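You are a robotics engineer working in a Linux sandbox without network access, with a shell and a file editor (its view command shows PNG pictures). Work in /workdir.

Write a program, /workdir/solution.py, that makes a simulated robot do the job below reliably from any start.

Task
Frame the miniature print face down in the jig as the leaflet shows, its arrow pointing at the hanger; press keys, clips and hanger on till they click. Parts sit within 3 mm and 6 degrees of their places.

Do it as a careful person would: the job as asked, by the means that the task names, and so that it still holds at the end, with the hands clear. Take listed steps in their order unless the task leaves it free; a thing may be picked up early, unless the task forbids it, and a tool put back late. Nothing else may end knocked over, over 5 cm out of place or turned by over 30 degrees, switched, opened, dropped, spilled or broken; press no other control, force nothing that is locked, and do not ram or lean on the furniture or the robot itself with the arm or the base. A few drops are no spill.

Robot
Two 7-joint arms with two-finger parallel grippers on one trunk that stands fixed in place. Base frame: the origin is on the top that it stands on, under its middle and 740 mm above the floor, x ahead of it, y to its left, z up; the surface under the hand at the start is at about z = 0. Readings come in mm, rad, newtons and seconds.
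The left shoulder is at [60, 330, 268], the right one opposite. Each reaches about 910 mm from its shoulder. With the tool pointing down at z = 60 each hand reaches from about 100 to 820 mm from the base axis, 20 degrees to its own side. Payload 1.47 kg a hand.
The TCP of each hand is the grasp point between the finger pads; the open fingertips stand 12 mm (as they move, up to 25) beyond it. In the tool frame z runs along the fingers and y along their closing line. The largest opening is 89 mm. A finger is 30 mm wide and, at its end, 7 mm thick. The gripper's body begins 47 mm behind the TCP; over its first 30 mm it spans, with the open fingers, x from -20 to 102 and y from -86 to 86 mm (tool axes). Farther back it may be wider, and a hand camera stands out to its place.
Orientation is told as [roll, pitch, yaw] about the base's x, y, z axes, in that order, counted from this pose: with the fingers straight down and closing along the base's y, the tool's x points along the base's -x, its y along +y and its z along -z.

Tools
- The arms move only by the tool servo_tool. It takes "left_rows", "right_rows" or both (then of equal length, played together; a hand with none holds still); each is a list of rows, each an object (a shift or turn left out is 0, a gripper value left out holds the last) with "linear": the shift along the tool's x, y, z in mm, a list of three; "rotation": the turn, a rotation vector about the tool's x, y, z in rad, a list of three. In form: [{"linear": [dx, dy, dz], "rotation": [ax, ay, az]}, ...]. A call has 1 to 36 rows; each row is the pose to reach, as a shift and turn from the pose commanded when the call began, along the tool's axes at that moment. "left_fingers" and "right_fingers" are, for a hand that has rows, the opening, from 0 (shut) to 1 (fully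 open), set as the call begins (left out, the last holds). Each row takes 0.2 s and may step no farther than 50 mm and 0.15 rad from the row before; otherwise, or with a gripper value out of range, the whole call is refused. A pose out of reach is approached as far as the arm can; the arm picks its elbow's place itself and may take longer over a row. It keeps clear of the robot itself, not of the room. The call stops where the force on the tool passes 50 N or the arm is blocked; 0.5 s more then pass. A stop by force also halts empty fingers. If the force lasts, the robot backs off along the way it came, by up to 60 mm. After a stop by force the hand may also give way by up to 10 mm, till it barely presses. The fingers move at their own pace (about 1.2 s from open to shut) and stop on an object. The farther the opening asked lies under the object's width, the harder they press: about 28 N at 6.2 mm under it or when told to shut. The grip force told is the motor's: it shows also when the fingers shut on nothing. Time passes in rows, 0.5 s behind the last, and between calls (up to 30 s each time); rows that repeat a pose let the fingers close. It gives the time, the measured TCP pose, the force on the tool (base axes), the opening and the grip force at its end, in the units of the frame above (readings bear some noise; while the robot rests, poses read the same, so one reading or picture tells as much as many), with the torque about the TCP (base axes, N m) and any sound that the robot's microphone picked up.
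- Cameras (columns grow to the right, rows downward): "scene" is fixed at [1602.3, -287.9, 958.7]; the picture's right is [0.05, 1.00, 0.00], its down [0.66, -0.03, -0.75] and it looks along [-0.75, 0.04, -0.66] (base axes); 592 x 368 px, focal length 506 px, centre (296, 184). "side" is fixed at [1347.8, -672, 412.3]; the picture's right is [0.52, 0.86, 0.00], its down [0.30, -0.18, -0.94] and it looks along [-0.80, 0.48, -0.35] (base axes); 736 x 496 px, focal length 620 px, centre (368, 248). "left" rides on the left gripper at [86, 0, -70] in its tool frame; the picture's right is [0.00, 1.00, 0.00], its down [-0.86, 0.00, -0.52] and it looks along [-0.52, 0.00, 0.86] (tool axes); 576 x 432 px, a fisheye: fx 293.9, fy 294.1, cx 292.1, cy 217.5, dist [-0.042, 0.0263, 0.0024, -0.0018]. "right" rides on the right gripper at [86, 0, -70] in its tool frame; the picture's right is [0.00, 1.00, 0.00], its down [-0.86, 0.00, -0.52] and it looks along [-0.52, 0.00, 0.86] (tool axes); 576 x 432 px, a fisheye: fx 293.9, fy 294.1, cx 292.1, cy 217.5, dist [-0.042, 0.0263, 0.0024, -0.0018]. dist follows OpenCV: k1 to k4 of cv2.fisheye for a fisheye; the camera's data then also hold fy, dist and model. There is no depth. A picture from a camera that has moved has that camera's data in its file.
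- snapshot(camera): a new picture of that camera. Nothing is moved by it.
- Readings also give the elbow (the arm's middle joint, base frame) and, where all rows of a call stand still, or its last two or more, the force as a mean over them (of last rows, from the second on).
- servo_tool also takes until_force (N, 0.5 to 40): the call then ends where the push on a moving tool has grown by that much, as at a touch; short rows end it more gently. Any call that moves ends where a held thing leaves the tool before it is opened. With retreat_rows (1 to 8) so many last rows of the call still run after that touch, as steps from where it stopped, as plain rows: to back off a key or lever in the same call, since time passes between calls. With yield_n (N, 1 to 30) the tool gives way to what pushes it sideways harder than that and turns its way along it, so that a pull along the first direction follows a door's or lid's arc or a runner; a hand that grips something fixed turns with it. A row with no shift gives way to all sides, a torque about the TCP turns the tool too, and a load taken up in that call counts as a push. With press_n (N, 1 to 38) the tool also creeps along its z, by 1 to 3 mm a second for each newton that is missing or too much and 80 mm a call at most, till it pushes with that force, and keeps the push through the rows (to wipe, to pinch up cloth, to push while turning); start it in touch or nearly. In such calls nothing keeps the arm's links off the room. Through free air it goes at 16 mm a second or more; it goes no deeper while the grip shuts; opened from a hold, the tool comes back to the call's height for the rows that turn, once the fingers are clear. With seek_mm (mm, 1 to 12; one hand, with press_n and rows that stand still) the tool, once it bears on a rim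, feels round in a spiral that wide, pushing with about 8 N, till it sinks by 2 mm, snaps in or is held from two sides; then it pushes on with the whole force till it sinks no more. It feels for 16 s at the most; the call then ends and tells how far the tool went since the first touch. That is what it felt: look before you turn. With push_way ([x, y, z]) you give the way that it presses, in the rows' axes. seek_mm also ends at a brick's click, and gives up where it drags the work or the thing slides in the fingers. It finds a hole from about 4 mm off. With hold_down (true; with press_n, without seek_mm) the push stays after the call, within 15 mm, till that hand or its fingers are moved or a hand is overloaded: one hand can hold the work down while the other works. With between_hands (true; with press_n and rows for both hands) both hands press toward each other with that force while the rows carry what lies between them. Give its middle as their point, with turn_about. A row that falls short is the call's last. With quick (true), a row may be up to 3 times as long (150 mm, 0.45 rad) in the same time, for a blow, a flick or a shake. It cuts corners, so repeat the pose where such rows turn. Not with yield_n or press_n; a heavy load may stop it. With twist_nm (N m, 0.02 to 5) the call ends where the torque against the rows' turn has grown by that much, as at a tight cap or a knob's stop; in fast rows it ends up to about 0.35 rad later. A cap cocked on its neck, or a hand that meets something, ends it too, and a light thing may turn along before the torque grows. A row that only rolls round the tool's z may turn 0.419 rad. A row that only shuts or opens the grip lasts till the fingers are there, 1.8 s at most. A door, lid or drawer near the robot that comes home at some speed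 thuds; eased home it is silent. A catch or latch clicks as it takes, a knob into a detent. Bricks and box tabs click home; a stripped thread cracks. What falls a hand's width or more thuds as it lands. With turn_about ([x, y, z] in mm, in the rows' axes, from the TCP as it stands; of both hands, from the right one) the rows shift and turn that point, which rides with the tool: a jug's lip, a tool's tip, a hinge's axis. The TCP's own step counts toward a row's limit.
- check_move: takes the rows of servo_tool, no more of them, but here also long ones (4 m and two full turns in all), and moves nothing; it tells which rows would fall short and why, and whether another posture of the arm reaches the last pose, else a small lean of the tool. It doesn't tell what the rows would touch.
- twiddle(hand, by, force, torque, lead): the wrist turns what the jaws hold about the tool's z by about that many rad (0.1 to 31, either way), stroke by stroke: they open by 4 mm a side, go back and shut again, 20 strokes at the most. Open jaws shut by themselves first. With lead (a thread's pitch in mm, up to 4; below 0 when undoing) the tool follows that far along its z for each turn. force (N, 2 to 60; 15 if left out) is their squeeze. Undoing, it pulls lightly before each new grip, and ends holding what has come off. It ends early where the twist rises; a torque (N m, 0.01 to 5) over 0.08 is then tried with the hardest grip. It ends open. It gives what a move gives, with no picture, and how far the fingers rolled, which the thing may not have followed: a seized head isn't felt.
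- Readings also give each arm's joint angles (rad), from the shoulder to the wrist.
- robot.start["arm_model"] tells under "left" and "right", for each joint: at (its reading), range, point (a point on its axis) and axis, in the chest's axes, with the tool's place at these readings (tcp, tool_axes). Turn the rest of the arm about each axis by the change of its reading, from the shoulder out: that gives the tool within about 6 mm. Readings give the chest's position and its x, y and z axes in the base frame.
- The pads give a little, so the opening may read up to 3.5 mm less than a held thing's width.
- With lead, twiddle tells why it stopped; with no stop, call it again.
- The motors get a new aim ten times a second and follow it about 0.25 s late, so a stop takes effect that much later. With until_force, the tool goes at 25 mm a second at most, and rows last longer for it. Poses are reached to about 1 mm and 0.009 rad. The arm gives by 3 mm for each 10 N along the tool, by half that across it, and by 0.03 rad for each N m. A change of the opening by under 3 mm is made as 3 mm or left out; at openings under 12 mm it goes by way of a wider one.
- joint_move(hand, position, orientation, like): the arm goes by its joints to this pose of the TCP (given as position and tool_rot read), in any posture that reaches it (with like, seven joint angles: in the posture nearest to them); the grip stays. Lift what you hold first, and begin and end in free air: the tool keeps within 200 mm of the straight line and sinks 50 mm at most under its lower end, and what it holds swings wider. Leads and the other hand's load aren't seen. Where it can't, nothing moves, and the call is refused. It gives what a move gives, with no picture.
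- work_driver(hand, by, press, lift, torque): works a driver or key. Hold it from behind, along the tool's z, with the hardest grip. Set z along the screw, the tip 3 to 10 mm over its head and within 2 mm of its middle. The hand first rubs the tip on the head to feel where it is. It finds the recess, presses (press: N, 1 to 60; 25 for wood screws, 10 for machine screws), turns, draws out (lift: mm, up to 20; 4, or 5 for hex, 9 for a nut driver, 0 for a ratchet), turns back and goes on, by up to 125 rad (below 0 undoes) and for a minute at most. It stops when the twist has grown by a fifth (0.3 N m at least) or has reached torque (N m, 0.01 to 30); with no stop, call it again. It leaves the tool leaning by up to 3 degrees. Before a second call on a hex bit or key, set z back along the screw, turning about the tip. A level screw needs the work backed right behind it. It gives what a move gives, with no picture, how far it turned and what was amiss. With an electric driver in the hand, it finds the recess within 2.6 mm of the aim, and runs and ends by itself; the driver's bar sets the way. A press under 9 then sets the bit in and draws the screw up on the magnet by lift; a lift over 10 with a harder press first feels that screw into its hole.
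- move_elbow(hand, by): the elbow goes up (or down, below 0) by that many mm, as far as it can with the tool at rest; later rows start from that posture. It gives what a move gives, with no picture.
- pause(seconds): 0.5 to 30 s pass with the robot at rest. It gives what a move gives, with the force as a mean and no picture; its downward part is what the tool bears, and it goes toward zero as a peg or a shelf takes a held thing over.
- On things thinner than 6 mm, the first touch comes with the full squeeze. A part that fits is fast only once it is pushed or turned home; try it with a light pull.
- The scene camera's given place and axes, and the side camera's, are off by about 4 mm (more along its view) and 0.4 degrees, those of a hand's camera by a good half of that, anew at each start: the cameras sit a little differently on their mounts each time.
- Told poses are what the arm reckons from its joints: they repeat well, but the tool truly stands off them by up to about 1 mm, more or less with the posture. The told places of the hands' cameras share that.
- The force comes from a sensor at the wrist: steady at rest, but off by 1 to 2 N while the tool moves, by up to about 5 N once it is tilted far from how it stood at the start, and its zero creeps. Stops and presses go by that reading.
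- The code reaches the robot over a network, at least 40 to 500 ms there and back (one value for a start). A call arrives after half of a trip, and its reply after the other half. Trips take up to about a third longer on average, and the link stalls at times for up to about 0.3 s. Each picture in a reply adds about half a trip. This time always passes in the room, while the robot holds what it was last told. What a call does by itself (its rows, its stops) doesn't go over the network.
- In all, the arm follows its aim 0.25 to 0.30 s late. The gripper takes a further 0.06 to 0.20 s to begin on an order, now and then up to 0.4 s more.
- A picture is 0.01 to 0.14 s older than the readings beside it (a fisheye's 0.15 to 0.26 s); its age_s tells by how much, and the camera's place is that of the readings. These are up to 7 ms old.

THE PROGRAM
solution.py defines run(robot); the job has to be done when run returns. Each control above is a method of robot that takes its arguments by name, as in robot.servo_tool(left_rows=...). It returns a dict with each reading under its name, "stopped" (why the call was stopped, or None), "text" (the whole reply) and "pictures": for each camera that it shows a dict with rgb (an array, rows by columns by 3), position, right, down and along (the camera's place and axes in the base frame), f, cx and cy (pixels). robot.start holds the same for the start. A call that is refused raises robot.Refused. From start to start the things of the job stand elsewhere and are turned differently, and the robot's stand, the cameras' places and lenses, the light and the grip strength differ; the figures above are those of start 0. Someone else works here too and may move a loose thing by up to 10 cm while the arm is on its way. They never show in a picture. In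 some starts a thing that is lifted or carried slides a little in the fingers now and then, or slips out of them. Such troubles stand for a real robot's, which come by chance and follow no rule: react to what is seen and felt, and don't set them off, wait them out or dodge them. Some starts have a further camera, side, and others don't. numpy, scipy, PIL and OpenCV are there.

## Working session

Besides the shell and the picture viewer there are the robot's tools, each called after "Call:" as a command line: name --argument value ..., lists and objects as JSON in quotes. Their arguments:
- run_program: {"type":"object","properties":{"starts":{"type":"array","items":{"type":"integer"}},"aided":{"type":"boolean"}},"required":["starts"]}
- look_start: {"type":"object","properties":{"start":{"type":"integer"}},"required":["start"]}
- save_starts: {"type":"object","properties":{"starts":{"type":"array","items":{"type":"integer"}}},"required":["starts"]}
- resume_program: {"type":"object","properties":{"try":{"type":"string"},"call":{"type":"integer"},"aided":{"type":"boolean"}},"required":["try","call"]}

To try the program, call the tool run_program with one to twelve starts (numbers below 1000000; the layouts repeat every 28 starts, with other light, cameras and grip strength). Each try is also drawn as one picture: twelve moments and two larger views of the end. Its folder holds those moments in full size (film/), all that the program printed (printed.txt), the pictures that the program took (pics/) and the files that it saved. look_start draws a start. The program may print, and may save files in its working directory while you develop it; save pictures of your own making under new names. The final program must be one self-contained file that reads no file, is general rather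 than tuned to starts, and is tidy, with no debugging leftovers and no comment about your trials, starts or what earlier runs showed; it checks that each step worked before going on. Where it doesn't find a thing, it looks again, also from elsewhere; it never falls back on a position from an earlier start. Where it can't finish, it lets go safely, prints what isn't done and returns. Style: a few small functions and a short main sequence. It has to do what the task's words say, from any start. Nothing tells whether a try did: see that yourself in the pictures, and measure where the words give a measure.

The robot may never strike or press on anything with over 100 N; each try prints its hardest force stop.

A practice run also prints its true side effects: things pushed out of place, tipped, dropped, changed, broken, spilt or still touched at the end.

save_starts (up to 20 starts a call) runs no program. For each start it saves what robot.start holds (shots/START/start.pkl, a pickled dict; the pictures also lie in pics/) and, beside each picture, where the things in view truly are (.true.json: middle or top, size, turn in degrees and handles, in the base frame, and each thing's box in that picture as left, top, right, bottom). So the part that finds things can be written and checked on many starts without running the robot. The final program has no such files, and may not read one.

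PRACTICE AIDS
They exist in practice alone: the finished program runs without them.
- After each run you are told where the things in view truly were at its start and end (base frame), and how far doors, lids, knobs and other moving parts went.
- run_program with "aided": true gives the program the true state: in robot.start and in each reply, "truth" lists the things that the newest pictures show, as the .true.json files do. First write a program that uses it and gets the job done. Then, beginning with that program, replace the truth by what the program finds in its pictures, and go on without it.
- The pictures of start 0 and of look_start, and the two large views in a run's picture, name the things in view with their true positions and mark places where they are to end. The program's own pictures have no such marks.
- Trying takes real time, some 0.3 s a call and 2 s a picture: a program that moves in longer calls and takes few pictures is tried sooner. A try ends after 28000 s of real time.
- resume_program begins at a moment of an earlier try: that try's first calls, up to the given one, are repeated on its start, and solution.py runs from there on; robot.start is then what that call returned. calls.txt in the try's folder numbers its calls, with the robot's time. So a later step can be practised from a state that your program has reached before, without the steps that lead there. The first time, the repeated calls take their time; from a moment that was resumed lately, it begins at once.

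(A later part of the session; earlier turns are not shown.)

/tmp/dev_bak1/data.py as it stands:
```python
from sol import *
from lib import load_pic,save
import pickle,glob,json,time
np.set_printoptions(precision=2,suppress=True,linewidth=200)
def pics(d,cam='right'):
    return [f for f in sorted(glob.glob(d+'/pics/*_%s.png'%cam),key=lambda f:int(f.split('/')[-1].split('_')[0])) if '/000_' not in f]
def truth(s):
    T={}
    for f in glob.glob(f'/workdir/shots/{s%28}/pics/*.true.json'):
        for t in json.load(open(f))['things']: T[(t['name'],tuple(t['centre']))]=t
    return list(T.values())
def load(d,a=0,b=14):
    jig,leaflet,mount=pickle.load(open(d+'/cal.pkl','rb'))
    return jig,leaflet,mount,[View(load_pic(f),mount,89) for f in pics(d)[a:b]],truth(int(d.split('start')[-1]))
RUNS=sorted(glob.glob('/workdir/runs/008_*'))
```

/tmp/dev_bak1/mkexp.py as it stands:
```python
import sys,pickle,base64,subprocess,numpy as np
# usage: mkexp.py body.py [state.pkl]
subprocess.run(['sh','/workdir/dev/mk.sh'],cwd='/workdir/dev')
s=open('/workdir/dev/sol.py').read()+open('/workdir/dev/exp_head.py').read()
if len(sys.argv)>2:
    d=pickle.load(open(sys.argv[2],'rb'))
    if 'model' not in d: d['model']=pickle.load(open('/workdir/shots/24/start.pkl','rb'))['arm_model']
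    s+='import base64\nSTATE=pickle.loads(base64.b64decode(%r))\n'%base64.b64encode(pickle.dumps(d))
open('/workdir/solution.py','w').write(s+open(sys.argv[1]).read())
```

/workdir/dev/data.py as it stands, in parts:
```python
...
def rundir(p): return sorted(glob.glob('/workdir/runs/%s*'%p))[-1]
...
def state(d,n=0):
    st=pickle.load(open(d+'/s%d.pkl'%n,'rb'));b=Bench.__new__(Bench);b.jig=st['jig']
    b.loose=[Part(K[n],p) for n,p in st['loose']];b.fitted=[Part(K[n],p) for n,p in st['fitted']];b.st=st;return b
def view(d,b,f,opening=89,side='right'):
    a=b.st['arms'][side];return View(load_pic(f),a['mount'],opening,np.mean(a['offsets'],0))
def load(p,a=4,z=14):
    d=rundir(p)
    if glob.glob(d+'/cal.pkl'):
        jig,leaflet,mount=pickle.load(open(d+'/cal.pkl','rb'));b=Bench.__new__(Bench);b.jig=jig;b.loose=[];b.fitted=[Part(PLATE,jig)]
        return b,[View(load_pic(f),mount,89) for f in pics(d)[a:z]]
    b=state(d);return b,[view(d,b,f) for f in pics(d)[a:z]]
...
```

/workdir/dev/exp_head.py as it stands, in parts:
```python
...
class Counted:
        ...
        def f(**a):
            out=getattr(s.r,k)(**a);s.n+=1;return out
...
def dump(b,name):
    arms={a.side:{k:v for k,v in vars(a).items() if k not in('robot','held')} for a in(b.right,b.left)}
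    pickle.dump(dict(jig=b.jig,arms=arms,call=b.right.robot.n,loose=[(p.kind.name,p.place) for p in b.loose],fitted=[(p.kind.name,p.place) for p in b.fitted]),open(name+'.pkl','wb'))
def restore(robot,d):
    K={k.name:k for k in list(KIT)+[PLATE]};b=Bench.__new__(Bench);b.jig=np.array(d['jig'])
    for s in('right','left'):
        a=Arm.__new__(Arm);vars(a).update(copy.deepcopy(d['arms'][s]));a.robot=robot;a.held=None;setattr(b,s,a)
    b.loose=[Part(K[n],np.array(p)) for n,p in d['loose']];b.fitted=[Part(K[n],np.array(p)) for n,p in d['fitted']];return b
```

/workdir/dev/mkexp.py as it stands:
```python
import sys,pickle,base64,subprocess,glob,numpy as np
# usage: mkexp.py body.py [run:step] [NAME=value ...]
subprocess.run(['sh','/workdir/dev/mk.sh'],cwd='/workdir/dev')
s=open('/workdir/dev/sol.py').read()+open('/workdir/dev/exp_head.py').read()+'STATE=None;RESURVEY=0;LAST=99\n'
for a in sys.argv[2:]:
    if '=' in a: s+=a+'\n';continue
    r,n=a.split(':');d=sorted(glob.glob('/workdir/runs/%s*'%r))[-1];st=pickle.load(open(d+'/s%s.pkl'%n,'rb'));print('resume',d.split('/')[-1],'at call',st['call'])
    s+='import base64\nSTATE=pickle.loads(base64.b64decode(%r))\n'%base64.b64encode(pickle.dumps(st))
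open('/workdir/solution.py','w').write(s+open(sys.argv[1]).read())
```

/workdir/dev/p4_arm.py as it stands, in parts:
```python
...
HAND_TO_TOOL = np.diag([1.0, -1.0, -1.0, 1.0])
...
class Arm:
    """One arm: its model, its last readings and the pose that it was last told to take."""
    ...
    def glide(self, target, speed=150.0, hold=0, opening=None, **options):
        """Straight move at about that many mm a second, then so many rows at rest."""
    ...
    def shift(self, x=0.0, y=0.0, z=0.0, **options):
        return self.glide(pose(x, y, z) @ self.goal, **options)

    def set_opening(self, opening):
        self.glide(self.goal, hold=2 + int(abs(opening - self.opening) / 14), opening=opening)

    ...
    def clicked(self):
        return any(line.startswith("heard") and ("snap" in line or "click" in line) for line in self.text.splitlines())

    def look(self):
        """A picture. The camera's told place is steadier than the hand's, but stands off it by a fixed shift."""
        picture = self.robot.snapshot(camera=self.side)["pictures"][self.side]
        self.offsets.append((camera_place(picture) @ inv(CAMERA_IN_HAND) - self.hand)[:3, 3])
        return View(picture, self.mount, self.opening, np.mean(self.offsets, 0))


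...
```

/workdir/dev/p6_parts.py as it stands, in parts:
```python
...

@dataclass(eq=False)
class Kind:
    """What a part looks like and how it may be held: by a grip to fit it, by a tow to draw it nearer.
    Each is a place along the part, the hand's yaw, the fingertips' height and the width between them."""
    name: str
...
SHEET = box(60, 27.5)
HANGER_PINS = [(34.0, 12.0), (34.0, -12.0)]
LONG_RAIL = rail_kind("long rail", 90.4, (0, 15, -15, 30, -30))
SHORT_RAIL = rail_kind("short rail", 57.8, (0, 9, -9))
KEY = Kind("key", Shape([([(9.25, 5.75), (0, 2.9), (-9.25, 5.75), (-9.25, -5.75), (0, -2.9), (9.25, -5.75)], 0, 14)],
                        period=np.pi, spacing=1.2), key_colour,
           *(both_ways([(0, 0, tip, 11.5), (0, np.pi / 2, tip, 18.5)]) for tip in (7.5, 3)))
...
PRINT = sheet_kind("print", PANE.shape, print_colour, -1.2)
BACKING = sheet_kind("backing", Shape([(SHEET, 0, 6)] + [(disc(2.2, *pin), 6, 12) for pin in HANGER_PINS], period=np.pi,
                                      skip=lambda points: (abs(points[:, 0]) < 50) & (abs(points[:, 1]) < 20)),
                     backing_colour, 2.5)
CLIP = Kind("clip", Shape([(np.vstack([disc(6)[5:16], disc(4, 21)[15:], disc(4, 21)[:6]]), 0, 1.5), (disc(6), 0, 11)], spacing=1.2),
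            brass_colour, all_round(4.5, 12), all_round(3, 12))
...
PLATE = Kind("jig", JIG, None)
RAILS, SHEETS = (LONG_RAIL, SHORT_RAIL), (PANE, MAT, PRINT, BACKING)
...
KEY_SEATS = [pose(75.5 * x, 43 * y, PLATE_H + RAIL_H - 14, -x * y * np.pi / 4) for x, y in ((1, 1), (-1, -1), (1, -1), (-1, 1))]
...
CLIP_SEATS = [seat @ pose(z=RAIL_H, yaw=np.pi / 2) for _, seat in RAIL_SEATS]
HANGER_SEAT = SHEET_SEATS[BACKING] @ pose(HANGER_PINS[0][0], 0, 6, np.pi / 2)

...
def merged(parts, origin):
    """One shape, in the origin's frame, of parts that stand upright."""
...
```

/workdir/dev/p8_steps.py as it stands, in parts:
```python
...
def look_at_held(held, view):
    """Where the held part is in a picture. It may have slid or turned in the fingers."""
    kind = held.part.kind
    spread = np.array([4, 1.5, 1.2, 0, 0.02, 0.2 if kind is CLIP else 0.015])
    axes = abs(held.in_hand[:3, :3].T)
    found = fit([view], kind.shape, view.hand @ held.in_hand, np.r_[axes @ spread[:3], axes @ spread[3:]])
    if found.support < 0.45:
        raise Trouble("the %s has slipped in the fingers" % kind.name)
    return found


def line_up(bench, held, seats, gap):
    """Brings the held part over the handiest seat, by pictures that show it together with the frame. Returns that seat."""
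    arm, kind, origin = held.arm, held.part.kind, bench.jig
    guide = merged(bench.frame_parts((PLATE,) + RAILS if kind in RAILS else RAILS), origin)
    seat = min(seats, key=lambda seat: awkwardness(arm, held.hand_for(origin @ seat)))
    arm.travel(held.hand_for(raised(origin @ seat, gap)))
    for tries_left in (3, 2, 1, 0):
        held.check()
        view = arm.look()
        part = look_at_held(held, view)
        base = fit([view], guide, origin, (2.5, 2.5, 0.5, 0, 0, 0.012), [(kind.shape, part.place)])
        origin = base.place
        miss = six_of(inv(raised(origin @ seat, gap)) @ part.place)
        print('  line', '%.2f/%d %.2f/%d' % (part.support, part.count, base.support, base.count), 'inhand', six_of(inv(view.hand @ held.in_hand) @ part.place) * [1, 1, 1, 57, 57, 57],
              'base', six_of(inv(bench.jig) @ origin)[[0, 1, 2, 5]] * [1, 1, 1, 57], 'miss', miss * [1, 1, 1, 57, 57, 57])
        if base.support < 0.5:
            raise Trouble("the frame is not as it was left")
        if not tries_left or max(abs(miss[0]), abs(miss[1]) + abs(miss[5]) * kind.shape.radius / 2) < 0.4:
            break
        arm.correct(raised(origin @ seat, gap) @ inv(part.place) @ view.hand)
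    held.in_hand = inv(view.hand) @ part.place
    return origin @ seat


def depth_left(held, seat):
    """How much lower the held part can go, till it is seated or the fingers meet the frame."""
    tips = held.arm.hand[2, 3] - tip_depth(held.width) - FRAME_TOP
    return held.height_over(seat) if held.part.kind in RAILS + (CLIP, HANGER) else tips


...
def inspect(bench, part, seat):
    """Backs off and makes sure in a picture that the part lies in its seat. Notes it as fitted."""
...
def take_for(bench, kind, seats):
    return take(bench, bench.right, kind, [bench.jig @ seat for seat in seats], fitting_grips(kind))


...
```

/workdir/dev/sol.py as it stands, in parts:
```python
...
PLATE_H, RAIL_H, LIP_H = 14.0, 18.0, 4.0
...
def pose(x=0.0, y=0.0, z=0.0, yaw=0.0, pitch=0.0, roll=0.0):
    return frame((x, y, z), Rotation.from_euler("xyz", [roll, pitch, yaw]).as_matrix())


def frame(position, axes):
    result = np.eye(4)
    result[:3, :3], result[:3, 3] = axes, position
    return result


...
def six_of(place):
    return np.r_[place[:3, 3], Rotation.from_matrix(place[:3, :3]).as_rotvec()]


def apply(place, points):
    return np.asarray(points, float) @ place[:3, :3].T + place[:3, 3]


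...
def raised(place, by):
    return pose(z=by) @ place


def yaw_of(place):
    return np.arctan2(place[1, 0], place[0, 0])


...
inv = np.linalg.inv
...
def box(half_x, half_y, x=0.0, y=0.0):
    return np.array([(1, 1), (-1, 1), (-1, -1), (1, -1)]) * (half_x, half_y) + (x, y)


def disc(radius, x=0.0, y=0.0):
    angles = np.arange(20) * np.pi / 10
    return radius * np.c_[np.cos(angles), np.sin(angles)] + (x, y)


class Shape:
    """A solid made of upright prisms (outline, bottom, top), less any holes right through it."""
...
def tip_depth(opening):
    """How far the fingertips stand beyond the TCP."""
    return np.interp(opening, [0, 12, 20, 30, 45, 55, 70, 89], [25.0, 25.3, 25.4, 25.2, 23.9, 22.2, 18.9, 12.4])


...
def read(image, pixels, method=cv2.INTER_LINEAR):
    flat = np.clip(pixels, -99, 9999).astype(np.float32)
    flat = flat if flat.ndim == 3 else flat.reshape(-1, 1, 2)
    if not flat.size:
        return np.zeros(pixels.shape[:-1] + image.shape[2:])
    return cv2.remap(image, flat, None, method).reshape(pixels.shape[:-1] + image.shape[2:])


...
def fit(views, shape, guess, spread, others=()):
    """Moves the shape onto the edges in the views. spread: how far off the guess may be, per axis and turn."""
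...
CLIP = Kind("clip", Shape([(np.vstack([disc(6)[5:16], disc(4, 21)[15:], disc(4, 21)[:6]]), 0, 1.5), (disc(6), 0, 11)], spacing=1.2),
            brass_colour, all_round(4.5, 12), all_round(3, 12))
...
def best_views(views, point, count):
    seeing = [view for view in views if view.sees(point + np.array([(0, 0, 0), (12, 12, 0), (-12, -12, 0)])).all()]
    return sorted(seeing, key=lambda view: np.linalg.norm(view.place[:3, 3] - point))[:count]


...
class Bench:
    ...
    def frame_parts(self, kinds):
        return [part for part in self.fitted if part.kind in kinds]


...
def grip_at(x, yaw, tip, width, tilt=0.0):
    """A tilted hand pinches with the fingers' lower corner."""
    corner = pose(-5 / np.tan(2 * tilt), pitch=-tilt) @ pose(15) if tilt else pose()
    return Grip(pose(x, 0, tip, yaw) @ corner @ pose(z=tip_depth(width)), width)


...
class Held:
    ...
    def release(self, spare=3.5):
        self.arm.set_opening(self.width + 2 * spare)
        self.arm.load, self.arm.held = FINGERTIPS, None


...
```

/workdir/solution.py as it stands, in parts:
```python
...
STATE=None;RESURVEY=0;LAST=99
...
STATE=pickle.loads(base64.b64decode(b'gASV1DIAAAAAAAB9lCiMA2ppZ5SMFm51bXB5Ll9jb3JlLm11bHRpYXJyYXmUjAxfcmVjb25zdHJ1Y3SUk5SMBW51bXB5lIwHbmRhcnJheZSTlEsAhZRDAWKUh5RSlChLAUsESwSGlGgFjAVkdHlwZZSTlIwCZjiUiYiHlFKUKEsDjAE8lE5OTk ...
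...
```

View /tmp/a.png

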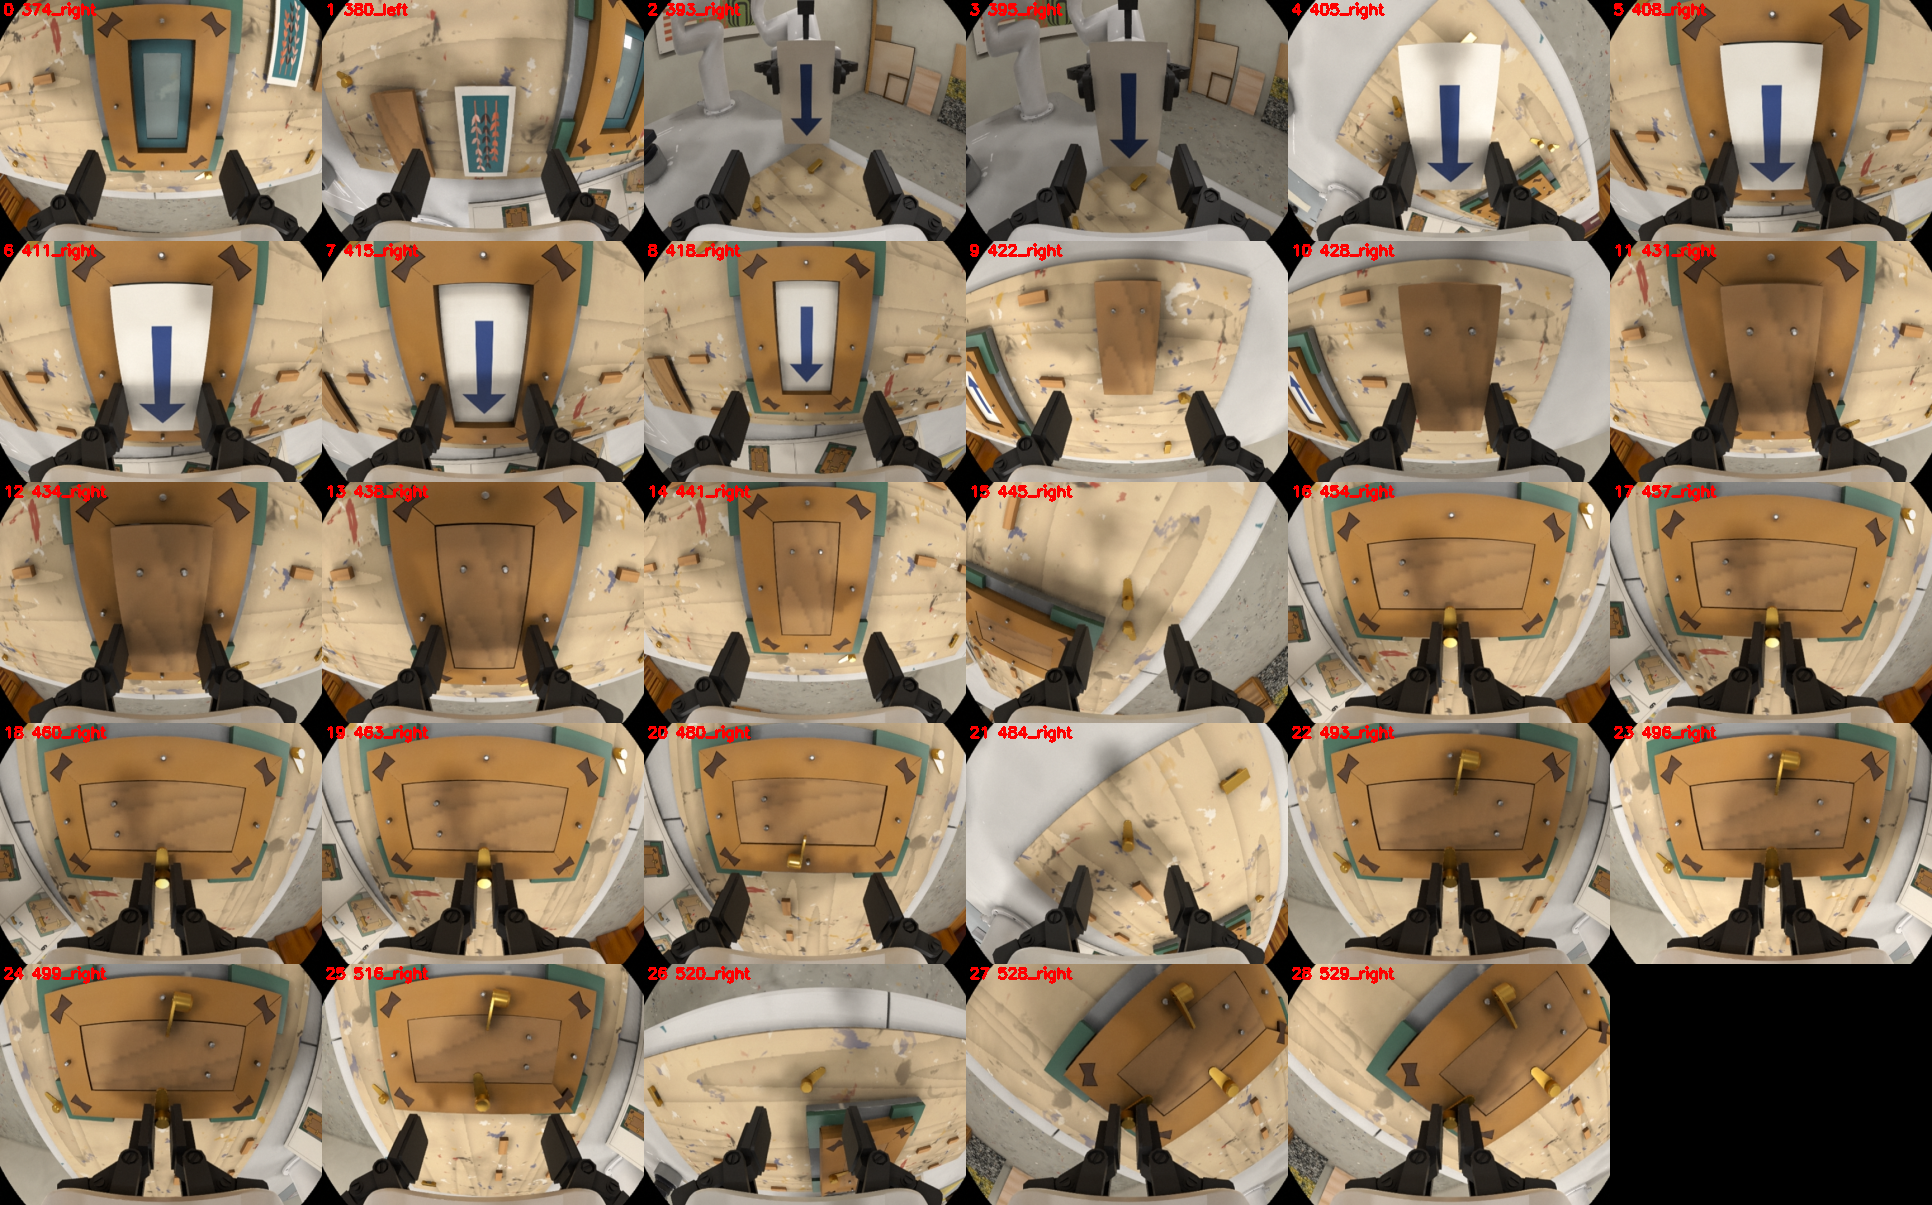

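```bash
cd /workdir; python3 - <<'EOF'
import cv2,numpy as np
d='runs/020_start24/pics/'
def c(n,x,y,r=45,k=6):
    a=cv2.imread(d+n+'_right.png');return cv2.resize(cv2.getRectSubPix(a,(2*r,2*r),(x,y)),None,fx=k,fy=k,interpolation=cv2.INTER_CUBIC)
cv2.imwrite('/tmp/a.png',np.vstack([np.hstack([c('454',290,265),c('493',315,75),c('493',290,265)]),np.hstack([c('528',385,70),c('528',460,215),c('484',475,105)])]))
EOF
```

```text
(no output)
```

View /tmp/a.png

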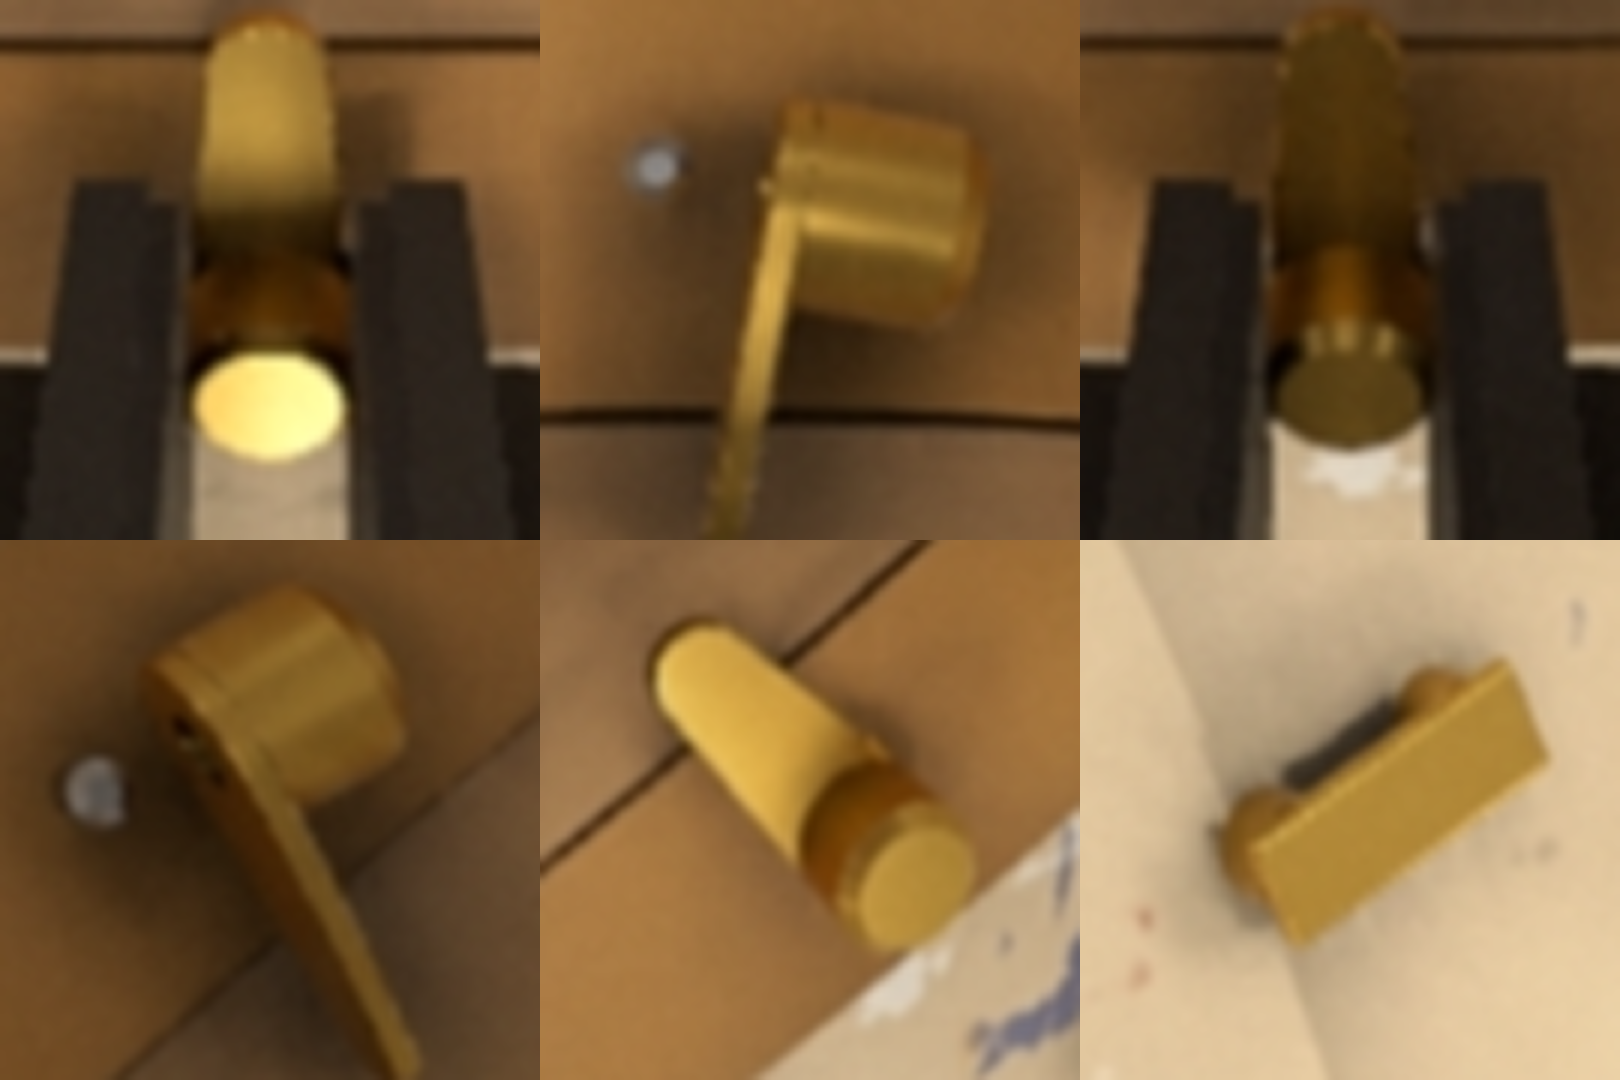

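```bash
cd /workdir/dev; cat > t.py <<'EOF'
from data import *
d=rundir('020');b=state(d,12);F=lambda n:d+'/pics/%s_right.png'%n
def clip(t,h,r,rt=4,L=21): return Shape([(np.vstack([disc(6)[5:16], disc(rt, L)[15:], disc(rt, L)[:6]]), 0, t), (disc(6), 0, h),(disc(r),h,12)], spacing=1.2)
G=grip_at(0,0,4.5,12)
b0,V=load('018_start24')
cl=[p for p in b.loose if p.kind is CLIP]
near_=[view(d,b,F(n),57) for n in ('445','484','520')]
for name,sh in [('old',CLIP.shape)]+[((t,h,r),clip(t,h,r)) for t in (1.5,2,2.5) for h in (10,11) for r in (4.6,5,5.4)]:
    o=[]
    for n in ('454','493'):
        v=view(d,b,F(n),12.5);g=v.hand@inv(G.hand);f=fit([v],sh,g,(4,1.5,1.2,0,.02,.2));o.append('%.2f %s'%(f.support,(six_of(inv(g)@f.place)*S)[[0,1,2,4,5]]))
    s=[fit(best_views(near_,p.place[:3,3],1),sh,p.place,(2,2,0,0,0,.1)).support for p in cl[:4] if best_views(near_,p.place[:3,3],1)]
    print(name,*o,np.round(s,2))
EOF
python3 t.py
```

```text
old 0.74 [-1.68  0.3  -0.7   0.19 -1.21] 0.60 [-0.89  0.1  -0.76  0.43  0.67] [0.95 0.93 0.91]
(1.5, 10, 4.6) 0.67 [-1.61  0.18 -0.38  0.47 -0.74] 0.60 [-0.64  0.15 -0.14  0.51  0.22] [0.86 0.86 0.93]
(1.5, 10, 5) 0.82 [-1.73 -0.   -0.8   0.37 -0.13] 0.71 [-0.96  0.1  -0.69  0.19  0.03] [0.9  0.91 0.94]
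(1.5, 10, 5.4) 0.78 [-1.78  0.06 -1.09 -0.08 -0.31] 0.59 [-1.06  0.2  -0.95 -0.23 -0.46] [0.82 0.84 0.83]
(1.5, 11, 4.6) 0.67 [-1.61  0.36 -0.53  0.28 -1.41] 0.59 [-0.57  0.13 -0.41  0.62  0.66] [0.86 0.85 0.86]
(1.5, 11, 5) 0.77 [-1.72  0.07 -0.85  0.39 -0.35] 0.63 [-0.81  0.01 -0.61  0.25  0.8 ] [0.89 0.87 0.92]
(1.5, 11, 5.4) 0.70 [-1.67  0.26 -0.77 -0.03 -1.06] 0.52 [-1.24  0.3  -0.96 -0.2  -0.97] [0.83 0.8  0.81]
(2, 10, 4.6) 0.70 [-1.24  0.15 -0.08  0.65 -0.66] 0.55 [-0.94  0.17 -0.41  0.45 -0.16] [0.86 0.84 0.91]
(2, 10, 5) 0.84 [-1.4  -0.04 -0.5   0.53  0.02] 0.67 [-1.04  0.08 -0.79  0.12  0.31] [0.87 0.89 0.9 ]
(2, 10, 5.4) 0.78 [-1.5   0.09 -0.83  0.09 -0.4 ] 0.60 [-1.11  0.17 -1.03 -0.26 -0.07] [0.83 0.84 0.85]
(2, 11, 4.6) 0.66 [-1.34  0.33 -0.37  0.53 -1.29] 0.53 [-1.05  0.27 -0.74  0.29 -0.76] [0.86 0.84 0.88]
(2, 11, 5) 0.82 [-1.44  0.04 -0.61  0.52 -0.26] 0.62 [-1.04  0.07 -0.83  0.2   0.41] [0.9  0.88 0.9 ]
(2, 11, 5.4) 0.70 [-1.42  0.29 -0.58  0.1  -1.14] 0.53 [-1.13  0.25 -0.92 -0.25 -0.49] [0.85 0.81 0.86]
(2.5, 10, 4.6) 0.68 [-1.08  0.07  0.09  0.77 -0.41] 0.62 [-0.86  0.15 -0.35  0.42  0.03] [0.88 0.85 0.9 ]
(2.5, 10, 5) 0.87 [-1.11 -0.01 -0.25  0.68 -0.07] 0.70 [-1.06  0.06 -0.81  0.09  0.5 ] [0.86 0.88 0.88]
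(2.5, 10, 5.4) 0.80 [-1.35  0.09 -0.7   0.2  -0.44] 0.61 [-1.07  0.13 -0.99 -0.31  0.15] [0.81 0.82 0.79]
(2.5, 11, 4.6) 0.70 [-1.15  0.35 -0.48  0.67 -1.3 ] 0.57 [-0.97  0.19 -0.66  0.26 -0.17] [0.84 0.84 0.84]
(2.5, 11, 5) 0.81 [-1.13  0.05 -0.36  0.73 -0.24] 0.67 [-1.1   0.04 -0.9   0.07  0.95] [0.88 0.86 0.87]
(2.5, 11, 5.4) 0.61 [-1.99  0.37 -0.91 -0.12 -1.42] 0.56 [-1.21  0.13 -1.05 -0.31  0.49] [0.81 0.8  0.82]
```

```bash
cd /workdir/dev; python3 - <<'EOF'
s=open('p6_parts.py').read()
s=s.replace("disc(4, 21)[:6]]), 0, 1.5), (disc(6), 0, 11)], spacing=1.2),","disc(4, 21)[:6]]), 0, 2), (disc(6), 0, 10.3),\n                           (disc(5), 10.3, 12)], spacing=1.2),")
open('p6_parts.py','w').write(s)
s=open('p8_steps.py').read()
s=s.replace("spread = np.array([4, 1.5, 1.2, 0,","spread = np.array([4, 1.5, 0.4, 0,")
open('p8_steps.py','w').write(s)
EOF
cat > e_clip.py <<'EOF'
def short(a): print('    T',[l[:260] for l in a.text.split('\n') if not l.startswith(('time_s','left_','right_','chest'))],a.hand[:3,3],a.force,a.opening)
def run(robot):
    robot=Counted(robot,STATE['call']);b=restore(robot,STATE);arm=b.right
    for seat in CLIP_SEATS[:2]:
        held = take_for(b, CLIP, [seat])
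        goal = line_up(b, held, [seat], 10)
        arm.shift(z=-depth_left(held, goal) - 1, speed=15, until_force=3, hold=1);short(arm)
        print('  down', depth_left(held, goal), six_of(inv(goal) @ arm.hand @ held.in_hand)[:2]);arm.look()
        if depth_left(held, goal) > 2.2:
            arm.glide(arm.goal, hold=5, press_n=8, seek_mm=3);short(arm)
            print('  seek', depth_left(held, goal), six_of(inv(goal) @ arm.hand @ held.in_hand)[:2]);arm.look()
            arm.glide(arm.goal,hold=3);short(arm)
        held.release();short(arm);arm.look()
        arm.shift(z=25,hold=2);print('sync',(arm.hand-arm.goal)[:3,3]);arm.goal=frame(arm.hand[:3,3],arm.goal[:3,:3]);arm.look()
        top = pose(*goal[:2, 3], goal[2, 3] + 12 + tip_depth(0), yaw_of(arm.goal))
        arm.glide(raised(top, 14));arm.set_opening(0)
        arm.glide(raised(top, -2), speed=15, until_force=3, hold=1);print('  top', (arm.hand - top)[:3, 3]);short(arm)
        for force in (8,14,20,28,38):
            arm.glide(arm.goal, hold=7, press_n=force);short(arm);c=arm.clicked()
            arm.glide(arm.goal,hold=3);print('  rest',(arm.hand-top)[:3,3],arm.force)
            if c: break
        arm.shift(z=25,hold=2);print('sync',(arm.hand-arm.goal)[:3,3]);arm.goal=frame(arm.hand[:3,3],arm.goal[:3,:3])
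        inspect(b,held.part,goal)
    dump(b,'s14')
    print('\n'*1500)
EOF
python3 mkexp.py e_clip.py 020_start24:12
```

```text
resume 020_start24 at call 394
```

```bash
cd /workdir/runs; sed -n 392,396p 020_start24/calls.txt
```

```text
392 606.0 s servo_tool
393 608.2 s servo_tool
394 608.4 s snapshot
395 616.3 s joint_move
396 617.6 s servo_tool
```

Call:
resume_program --try "020_start24" --call 394

```text
start 24: the program crashed; ended at 697 s after 53 calls; force stops 0; side effects: framing clip3 is still touched; picture: runs/021_start24/film.png
truly, at the start (base frame, mm): short frame rail middle [698.0, -557.0, 21.0], turned -135.0 degrees; long frame rail middle [737.0, -387.0, 21.0], turned 135.0 degrees; short frame rail middle [208.0, -70.0, 21.0], turned -124.0 degrees; long frame rail middle [405.0, -55.0, 21.0], turned 135.0 degrees; clear pane middle [580.0, -424.0, 18.0], turned 135.0 degrees; window mat middle [647.0, -491.0, 18.0], turned 135.0 degrees; miniature print middle [368.0, -212.0, 18.0], turned 135.0 degrees; backing board middle [301.0, -145.0, 23.0], turned 135.0 degrees; butterfly key middle [836.0, -383.0, 16.0], turned -41.0 degrees; butterfly key middle [844.0, -325.0, 16.0], turned -21.0 degrees; butterfly key middle [690.0, -201.0, 16.0], turned 58.0 degrees; butterfly key middle [629.0, -150.0, 16.0], turned 121.0 degrees; brass clip middle [535.0, -101.0, 15.0], turned 70.0 degrees; brass clip middle [878.0, -396.0, 15.0], turned -88.0 degrees; brass clip middle [583.0, -116.0, 15.0], turned -94.0 degrees; brass clip middle [304.0, -32.0, 15.0], turned 12.0 degrees
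truly, at the end (base frame, mm): short frame rail middle [582.0, -209.0, 35.0], turned 135.0 degrees; long frame rail middle [502.0, -233.0, 35.0], turned -135.0 degrees; short frame rail middle [479.0, -313.0, 35.0], turned -45.0 degrees; long frame rail middle [559.0, -289.0, 35.0], turned 45.0 degrees; clear pane middle [530.0, -261.0, 28.0], turned -45.0 degrees; window mat middle [531.0, -261.0, 30.0], turned -45.0 degrees; miniature print middle [530.0, -261.0, 32.0], turned -45.0 degrees; backing board middle [531.0, -261.0, 39.0], turned 135.0 degrees; butterfly key middle [614.0, -238.0, 34.0], turned -135.0 degrees; butterfly key middle [447.0, -284.0, 34.0], turned -135.0 degrees; butterfly key middle [507.0, -345.0, 34.0], turned -45.0 degrees; butterfly key middle [554.0, -177.0, 34.0], turned -45.0 degrees; brass clip middle [553.0, -285.0, 48.0], turned 48.0 degrees; brass clip middle [879.0, -396.0, 15.0], turned -88.0 degrees; brass clip middle [584.0, -116.0, 15.0], turned -94.0 degrees; brass clip middle [507.0, -238.0, 57.0], turned -134.0 degrees
ce the first touch: [-3.1, 0.6, 0.2]', 'stopped in row 6 (right hand): it sank and bears again, or is held from two sides; the commanded pose is now the measured one'] [ 559.1 -291.3   72.5] [ 0.2 -0.1  0.4] 12.5
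  seek 0.5648934707577951 [1.61 1.42]
    T ["right joints allow a turn about the tool's z of: [5.934, -0.873]"] [ 559.  -291.4   72.5] [ 0.4 -0.2  0.5] 12.5
    T ["right joints allow a turn about the tool's z of: [5.934, -0.873]"] [ 559.1 -291.4   72.4] [-0.6  0.   0. ] 18.5
sync [-0.6 -0.4 -0.2]
  top [-0.02  0.45 -0.16]
    T ["right joints allow a turn about the tool's z of: [5.934, -0.873]", "stopped in row 7 (right hand): the force on the tool changed by as much as was asked; the commanded pose now lies on the row's line, as far along as the tool got"] [ 562.2 -291.6   78.5] [-0.6  0.1  0.8] 0.0
    T ["right joints allow a turn about the tool's z of: [5.934, -0.873]"] [ 563.4 -291.4   78.1] [-3.6 -0.3  9. ] 0.0
  rest [ 1.38  0.65 -0.56] [-3.4 -0.1  8.8]
    T ["right joints allow a turn about the tool's z of: [5.934, -0.873]"] [ 564.3 -291.5   77.8] [-5.  -0.5 13.8] 0.0
  rest [ 2.18  0.45 -0.86] [-5.1 -0.6 14.1]
    T ["right joints allow a turn about the tool's z of: [5.934, -0.873]"] [ 565.1 -291.4   77.4] [-8.3 -0.8 19.7] 0.0
  rest [ 2.98  0.65 -1.26] [-8.  -0.8 19.6]
    T ["right joints allow a turn about the tool's z of: [5.934, -0.873]"] [ 565.4 -291.5   77. ] [-11.7  -1.2  28.4] 0.0
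  rest [ 3.28  0.55 -1.66] [-11.8  -1.2  28.3]
    T ["right joints allow a turn about the tool's z of: [5.934, -1.396]"] [ 565.4 -291.4   76.7] [-16.9  -1.6  38. ] 0.0
  rest [ 3.18  0.65 -1.96] [-16.8  -1.7  37.8]
sync [ -3.6  -0.5 -20.7]
  result clip 0.84/120 [ 1.09  0.74  0.23 -0.04  0.22  3.77]
  pick clip support 0.95 [-0.53  0.19  0.11  0.01] cost 0.0 tilt 0.0 width 12 twist 0.237
  grip 12.5 22.6 [ 0.18 -0.24  0.39] twist 0.234
  line 0.76/95 0.48/1136 inhand [-0.43 -0.   -0.1   0.    0.15  0.37] base [-0.29  0.86  0.27 -0.01] miss [ 0.43 -0.2  -0.16 -0.16  0.03  0.36]
Traceback (most recent call last):
  File "solution.py", line 1349, in run
    goal = line_up(b, held, [seat], 10)
  File "solution.py", line 1140, in line_up
    raise Trouble("the frame is not as it was left")
<run_path>.Trouble: the frame is not as it was left
```

```bash
cd /workdir/runs; grep -v '^$' $(ls -d 0*|tail -1)/printed.txt | cut -c1-400
```

```text
  pick clip support 0.89 [0.26 0.14 0.13 0.02] cost 0.0 tilt 0.0 width 12 twist 0.028
  grip 12.5 22.5 [-0.32  0.36  0.27] twist 0.035
  line 0.81/97 0.57/1133 inhand [-0.26  0.06 -0.24  0.    0.31 -0.22] base [ 0.82 -0.37  0.42  0.05] miss [ 0.15  1.   -0.9  -0.09  0.01 -0.34]
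  line 0.82/97 0.57/1137 inhand [-0.24  0.07 -0.22  0.    0.32 -0.06] base [ 1.01 -0.47  0.66  0.08] miss [ 0.21 -0.01 -0.06 -0.1   0.05  0.32]
    T ["right joints allow a turn about the tool's z of: [5.934, -0.873]", "stopped in row 4 (right hand): the force on the tool changed by as much as was asked; the commanded pose now lies on the row's line, as far along as the tool got"] [ 562.3 -291.6   75.9] [-0.4  0.  -0.3] 12.5
  down 3.94704894323408 [-0.22 -0.31]
    T ["right joints allow a turn about the tool's z of: [5.934, -0.873]", 'the right tool went since the first touch: [-3.1, 0.6, 0.2]', 'stopped in row 6 (right hand): it sank and bears again, or is held from two sides; the commanded pose is now the measured one'] [ 559.1 -291.3   72.5] [ 0.2 -0.1  0.4] 12.5
  seek 0.5648934707577951 [1.61 1.42]
    T ["right joints allow a turn about the tool's z of: [5.934, -0.873]"] [ 559.  -291.4   72.5] [ 0.4 -0.2  0.5] 12.5
    T ["right joints allow a turn about the tool's z of: [5.934, -0.873]"] [ 559.1 -291.4   72.4] [-0.6  0.   0. ] 18.5
sync [-0.6 -0.4 -0.2]
  top [-0.02  0.45 -0.16]
    T ["right joints allow a turn about the tool's z of: [5.934, -0.873]", "stopped in row 7 (right hand): the force on the tool changed by as much as was asked; the commanded pose now lies on the row's line, as far along as the tool got"] [ 562.2 -291.6   78.5] [-0.6  0.1  0.8] 0.0
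    T ["right joints allow a turn about the tool's z of: [5.934, -0.873]"] [ 563.4 -291.4   78.1] [-3.6 -0.3  9. ] 0.0
  rest [ 1.38  0.65 -0.56] [-3.4 -0.1  8.8]
    T ["right joints allow a turn about the tool's z of: [5.934, -0.873]"] [ 564.3 -291.5   77.8] [-5.  -0.5 13.8] 0.0
  rest [ 2.18  0.45 -0.86] [-5.1 -0.6 14.1]
    T ["right joints allow a turn about the tool's z of: [5.934, -0.873]"] [ 565.1 -291.4   77.4] [-8.3 -0.8 19.7] 0.0
  rest [ 2.98  0.65 -1.26] [-8.  -0.8 19.6]
    T ["right joints allow a turn about the tool's z of: [5.934, -0.873]"] [ 565.4 -291.5   77. ] [-11.7  -1.2  28.4] 0.0
  rest [ 3.28  0.55 -1.66] [-11.8  -1.2  28.3]
    T ["right joints allow a turn about the tool's z of: [5.934, -1.396]"] [ 565.4 -291.4   76.7] [-16.9  -1.6  38. ] 0.0
  rest [ 3.18  0.65 -1.96] [-16.8  -1.7  37.8]
sync [ -3.6  -0.5 -20.7]
  result clip 0.84/120 [ 1.09  0.74  0.23 -0.04  0.22  3.77]
  pick clip support 0.95 [-0.53  0.19  0.11  0.01] cost 0.0 tilt 0.0 width 12 twist 0.237
  grip 12.5 22.6 [ 0.18 -0.24  0.39] twist 0.234
  line 0.76/95 0.48/1136 inhand [-0.43 -0.   -0.1   0.    0.15  0.37] base [-0.29  0.86  0.27 -0.01] miss [ 0.43 -0.2  -0.16 -0.16  0.03  0.36]
Traceback (most recent call last):
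  File "solution.py", line 1349, in run
    goal = line_up(b, held, [seat], 10)
  File "solution.py", line 1140, in line_up
    raise Trouble("the frame is not as it was left")
<run_path>.Trouble: the frame is not as it was left
```

```bash
cd /workdir/dev; python3 - <<'EOF'
s=open('p6_parts.py').read()
s=s.replace("""

@dataclass(eq=False)
class Part:""","""FRAME = Shape([(box(90.5, 58), 0, RAIL_H)],
              [(outline, 0, RAIL_H) for outline in [box(60.5, 28)] + [apply(seat, np.c_[KEY_OUTLINE, np.zeros(6)])[:, :2] for seat in KEY_SEATS]],
              skip=lambda points: points[:, 2] < RAIL_H)


@dataclass(eq=False)
class Part:""")
s=s.replace("""KEY = Kind("key", Shape([([(9.25, 5.75), (0, 2.9), (-9.25, 5.75), (-9.25, -5.75), (0, -2.9), (9.25, -5.75)], 0, 14)],
                        period=np.pi, spacing=1.2), key_colour,""","""KEY_OUTLINE = [(9.25, 5.75), (0, 2.9), (-9.25, 5.75), (-9.25, -5.75), (0, -2.9), (9.25, -5.75)]
KEY = Kind("key", Shape([(KEY_OUTLINE, 0, 14)], period=np.pi, spacing=1.2), key_colour,""")
s=s.replace("""Shape([(SHEET, 0, 6)] + [(disc(2.2, *pin), 6, 12) for pin in HANGER_PINS]""","""Shape([(SHEET, 0, BACKING_H)] + [(disc(2.2, *pin), BACKING_H, 12) for pin in HANGER_PINS]""")
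s=s.replace("HANGER_PINS = [","BACKING_H = 7.0\nHANGER_PINS = [").replace("pose(HANGER_PINS[0][0], 0, 6, np.pi / 2)","pose(HANGER_PINS[0][0], 0, BACKING_H, np.pi / 2)")
open('p6_parts.py','w').write(s)
s=open('p8_steps.py').read()
s=s.replace("""    guide = merged(bench.frame_parts((PLATE,) + RAILS if kind in RAILS else RAILS), origin)
""","""    if kind in RAILS + (KEY,):
        guide = merged(bench.frame_parts(RAILS if kind is KEY else RAILS + (PLATE,)), origin)
    else:
        guide = merged([Part(Kind("frame", FRAME, None), origin @ pose(z=PLATE_H))], origin)
""")
open('p8_steps.py','w').write(s)
EOF
cat > e_clip.py <<'EOF'
def short(a): print('    T',[l[:150] for l in a.text.split('\n') if not l.startswith(('time_s','left_','right_','chest','right joints'))],a.hand[:3,3],a.force,a.opening)
Arm._note=_note
def run(robot):
    robot=Counted(robot,STATE['call']);b=restore(robot,STATE);arm=b.right
    for n,seat in enumerate(CLIP_SEATS[:2]):
        held = take_for(b, CLIP, [seat])
        goal = line_up(b, held, [seat], 10)
        arm.shift(z=-depth_left(held, goal) - 1, speed=15, until_force=3, hold=1)
        print('  down', depth_left(held, goal), six_of(inv(goal) @ arm.hand @ held.in_hand)*[1,1,1,57,57,57])
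        for k in range(2):
            arm.glide(arm.goal, hold=6, press_n=7, yield_n=1);short(arm)
            print('  yield', depth_left(held, goal), six_of(inv(goal) @ arm.hand @ held.in_hand)*[1,1,1,57,57,57])
        held.release();short(arm);arm.look()
        arm.shift(z=25,hold=2);print('sync',six_of(inv(arm.goal)@arm.hand)*[1,1,1,57,57,57]);arm.goal=arm.hand;arm.look()
        top = pose(*goal[:2, 3], goal[2, 3] + 12 + tip_depth(0), yaw_of(arm.goal))
        arm.glide(raised(top, 14));arm.set_opening(0)
        arm.glide(raised(top, -2), speed=15, until_force=3, hold=1);print('  top', (arm.hand - top)[:3, 3]);short(arm)
        out=arm.hand[:3,3]-arm.shoulder;out[2]=0;out/=np.linalg.norm(out)
        way=(arm.goal@HAND_TO_TOOL)[:3,:3].T@(np.array([0,0,-1.])-.5*out)
        for force in (8,14,20,28,38):
            arm.glide(arm.goal, hold=7, press_n=force, **(dict(yield_n=1) if n==0 else dict(push_way=list(way/np.linalg.norm(way)))));short(arm)
            if arm.clicked(): break
        arm.shift(z=35,hold=2);print('sync',(arm.hand-arm.goal)[:3,3],six_of(inv(arm.goal)@arm.hand)[3:]*57);arm.goal=arm.hand
        inspect(b,held.part,goal)
    dump(b,'s14')
    print('\n'*1500)
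EOF
python3 mkexp.py e_clip.py 020_start24:12; python3 -c "import sol"
```

```text
resume 020_start24 at call 394
```

Call:
resume_program --try "020_start24" --call 394

```text
start 24: the program ran to its end; ended at 717 s after 72 calls; force stops 0; side effects: none; picture: runs/022_start24/film.png
truly, at the start (base frame, mm): short frame rail middle [698.0, -557.0, 21.0], turned -135.0 degrees; long frame rail middle [737.0, -387.0, 21.0], turned 135.0 degrees; short frame rail middle [208.0, -70.0, 21.0], turned -124.0 degrees; long frame rail middle [405.0, -55.0, 21.0], turned 135.0 degrees; clear pane middle [580.0, -424.0, 18.0], turned 135.0 degrees; window mat middle [647.0, -491.0, 18.0], turned 135.0 degrees; miniature print middle [368.0, -212.0, 18.0], turned 135.0 degrees; backing board middle [301.0, -145.0, 23.0], turned 135.0 degrees; butterfly key middle [836.0, -383.0, 16.0], turned -41.0 degrees; butterfly key middle [844.0, -325.0, 16.0], turned -21.0 degrees; butterfly key middle [690.0, -201.0, 16.0], turned 58.0 degrees; butterfly key middle [629.0, -150.0, 16.0], turned 121.0 degrees; brass clip middle [535.0, -101.0, 15.0], turned 70.0 degrees; brass clip middle [878.0, -396.0, 15.0], turned -88.0 degrees; brass clip middle [583.0, -116.0, 15.0], turned -94.0 degrees; brass clip middle [304.0, -32.0, 15.0], turned 12.0 degrees
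truly, at the end (base frame, mm): short frame rail middle [582.0, -210.0, 35.0], turned 135.0 degrees; long frame rail middle [501.0, -233.0, 35.0], turned -135.0 degrees; short frame rail middle [478.0, -313.0, 35.0], turned -45.0 degrees; long frame rail middle [558.0, -290.0, 35.0], turned 45.0 degrees; backing board middle [530.0, -261.0, 39.0], turned 135.0 degrees; butterfly key middle [613.0, -238.0, 34.0], turned -135.0 degrees; butterfly key middle [446.0, -285.0, 34.0], turned -135.0 degrees; butterfly key middle [507.0, -345.0, 34.0], turned -45.0 degrees; butterfly key middle [553.0, -178.0, 34.0], turned -44.0 degrees; brass clip middle [553.0, -285.0, 47.0], turned 46.0 degrees; brass clip middle [879.0, -396.0, 15.0], turned -88.0 degrees; brass clip middle [584.0, -116.0, 15.0], turned -94.0 degrees; brass clip middle [506.0, -238.0, 47.0], turned -134.0 degrees; brass hanger middle [397.0, 52.0, 14.0], turned 50.0 degrees; corner jig middle [531.0, -261.0, 20.0], turned 135.0 degrees; framing work board middle [541.0, -251.0, 9.0], turned 135.0 degrees
miss [-0.03  0.2   0.42  0.09 -0.13  0.05]
  down 1.2370920299135264 [ 0.03  0.23  1.24 -0.06 -0.11  0.01]
    T [] [ 500.5 -231.2   72.2] [-0.5 -0.4  6.6] 12.5
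  yield 1.137524381937169 [ 0.24  0.7   1.14  0.17 -0.11 -0.04]
    T [] [ 500.4 -231.1   72.2] [-0.5 -0.4  6.6] 12.5
  yield 1.137524381937169 [ 0.1   0.7   1.14  0.17 -0.11 -0.04]
    T [] [ 500.2 -231.2   72.2] [-0.5  0.3  0.1] 18.5
sync [-0.7  -2.28 -4.79  0.   -0.12  0.03]
  top [0.86 0.59 0.1 ]
    T ["stopped in row 7 (right hand): the force on the tool changed by as much as was asked; the commanded pose now lies on the row's line, as far along as t"] [ 500.5 -230.5   78.2] [-0.9  0.2  1. ] 0.0
    T [] [ 500.4 -230.7   77.9] [-0.7  0.6  9.6] 0.0
    T [] [ 500.3 -230.6   77.7] [-0.8  0.2 16. ] 0.0
    T [] [ 499.9 -231.    77.7] [-0.7  0.7 22.2] 0.0
    T ['heard: snap'] [ 499.6 -231.    76.5] [-2.  -0.6 31.9] 0.0
sync [-10.1  -2.3 -20.3] [-0.17  0.29 -0.06]
  result clip 0.79/126 [ 0.15 -0.28  0.13 -0.05  0.01  1.56]
```

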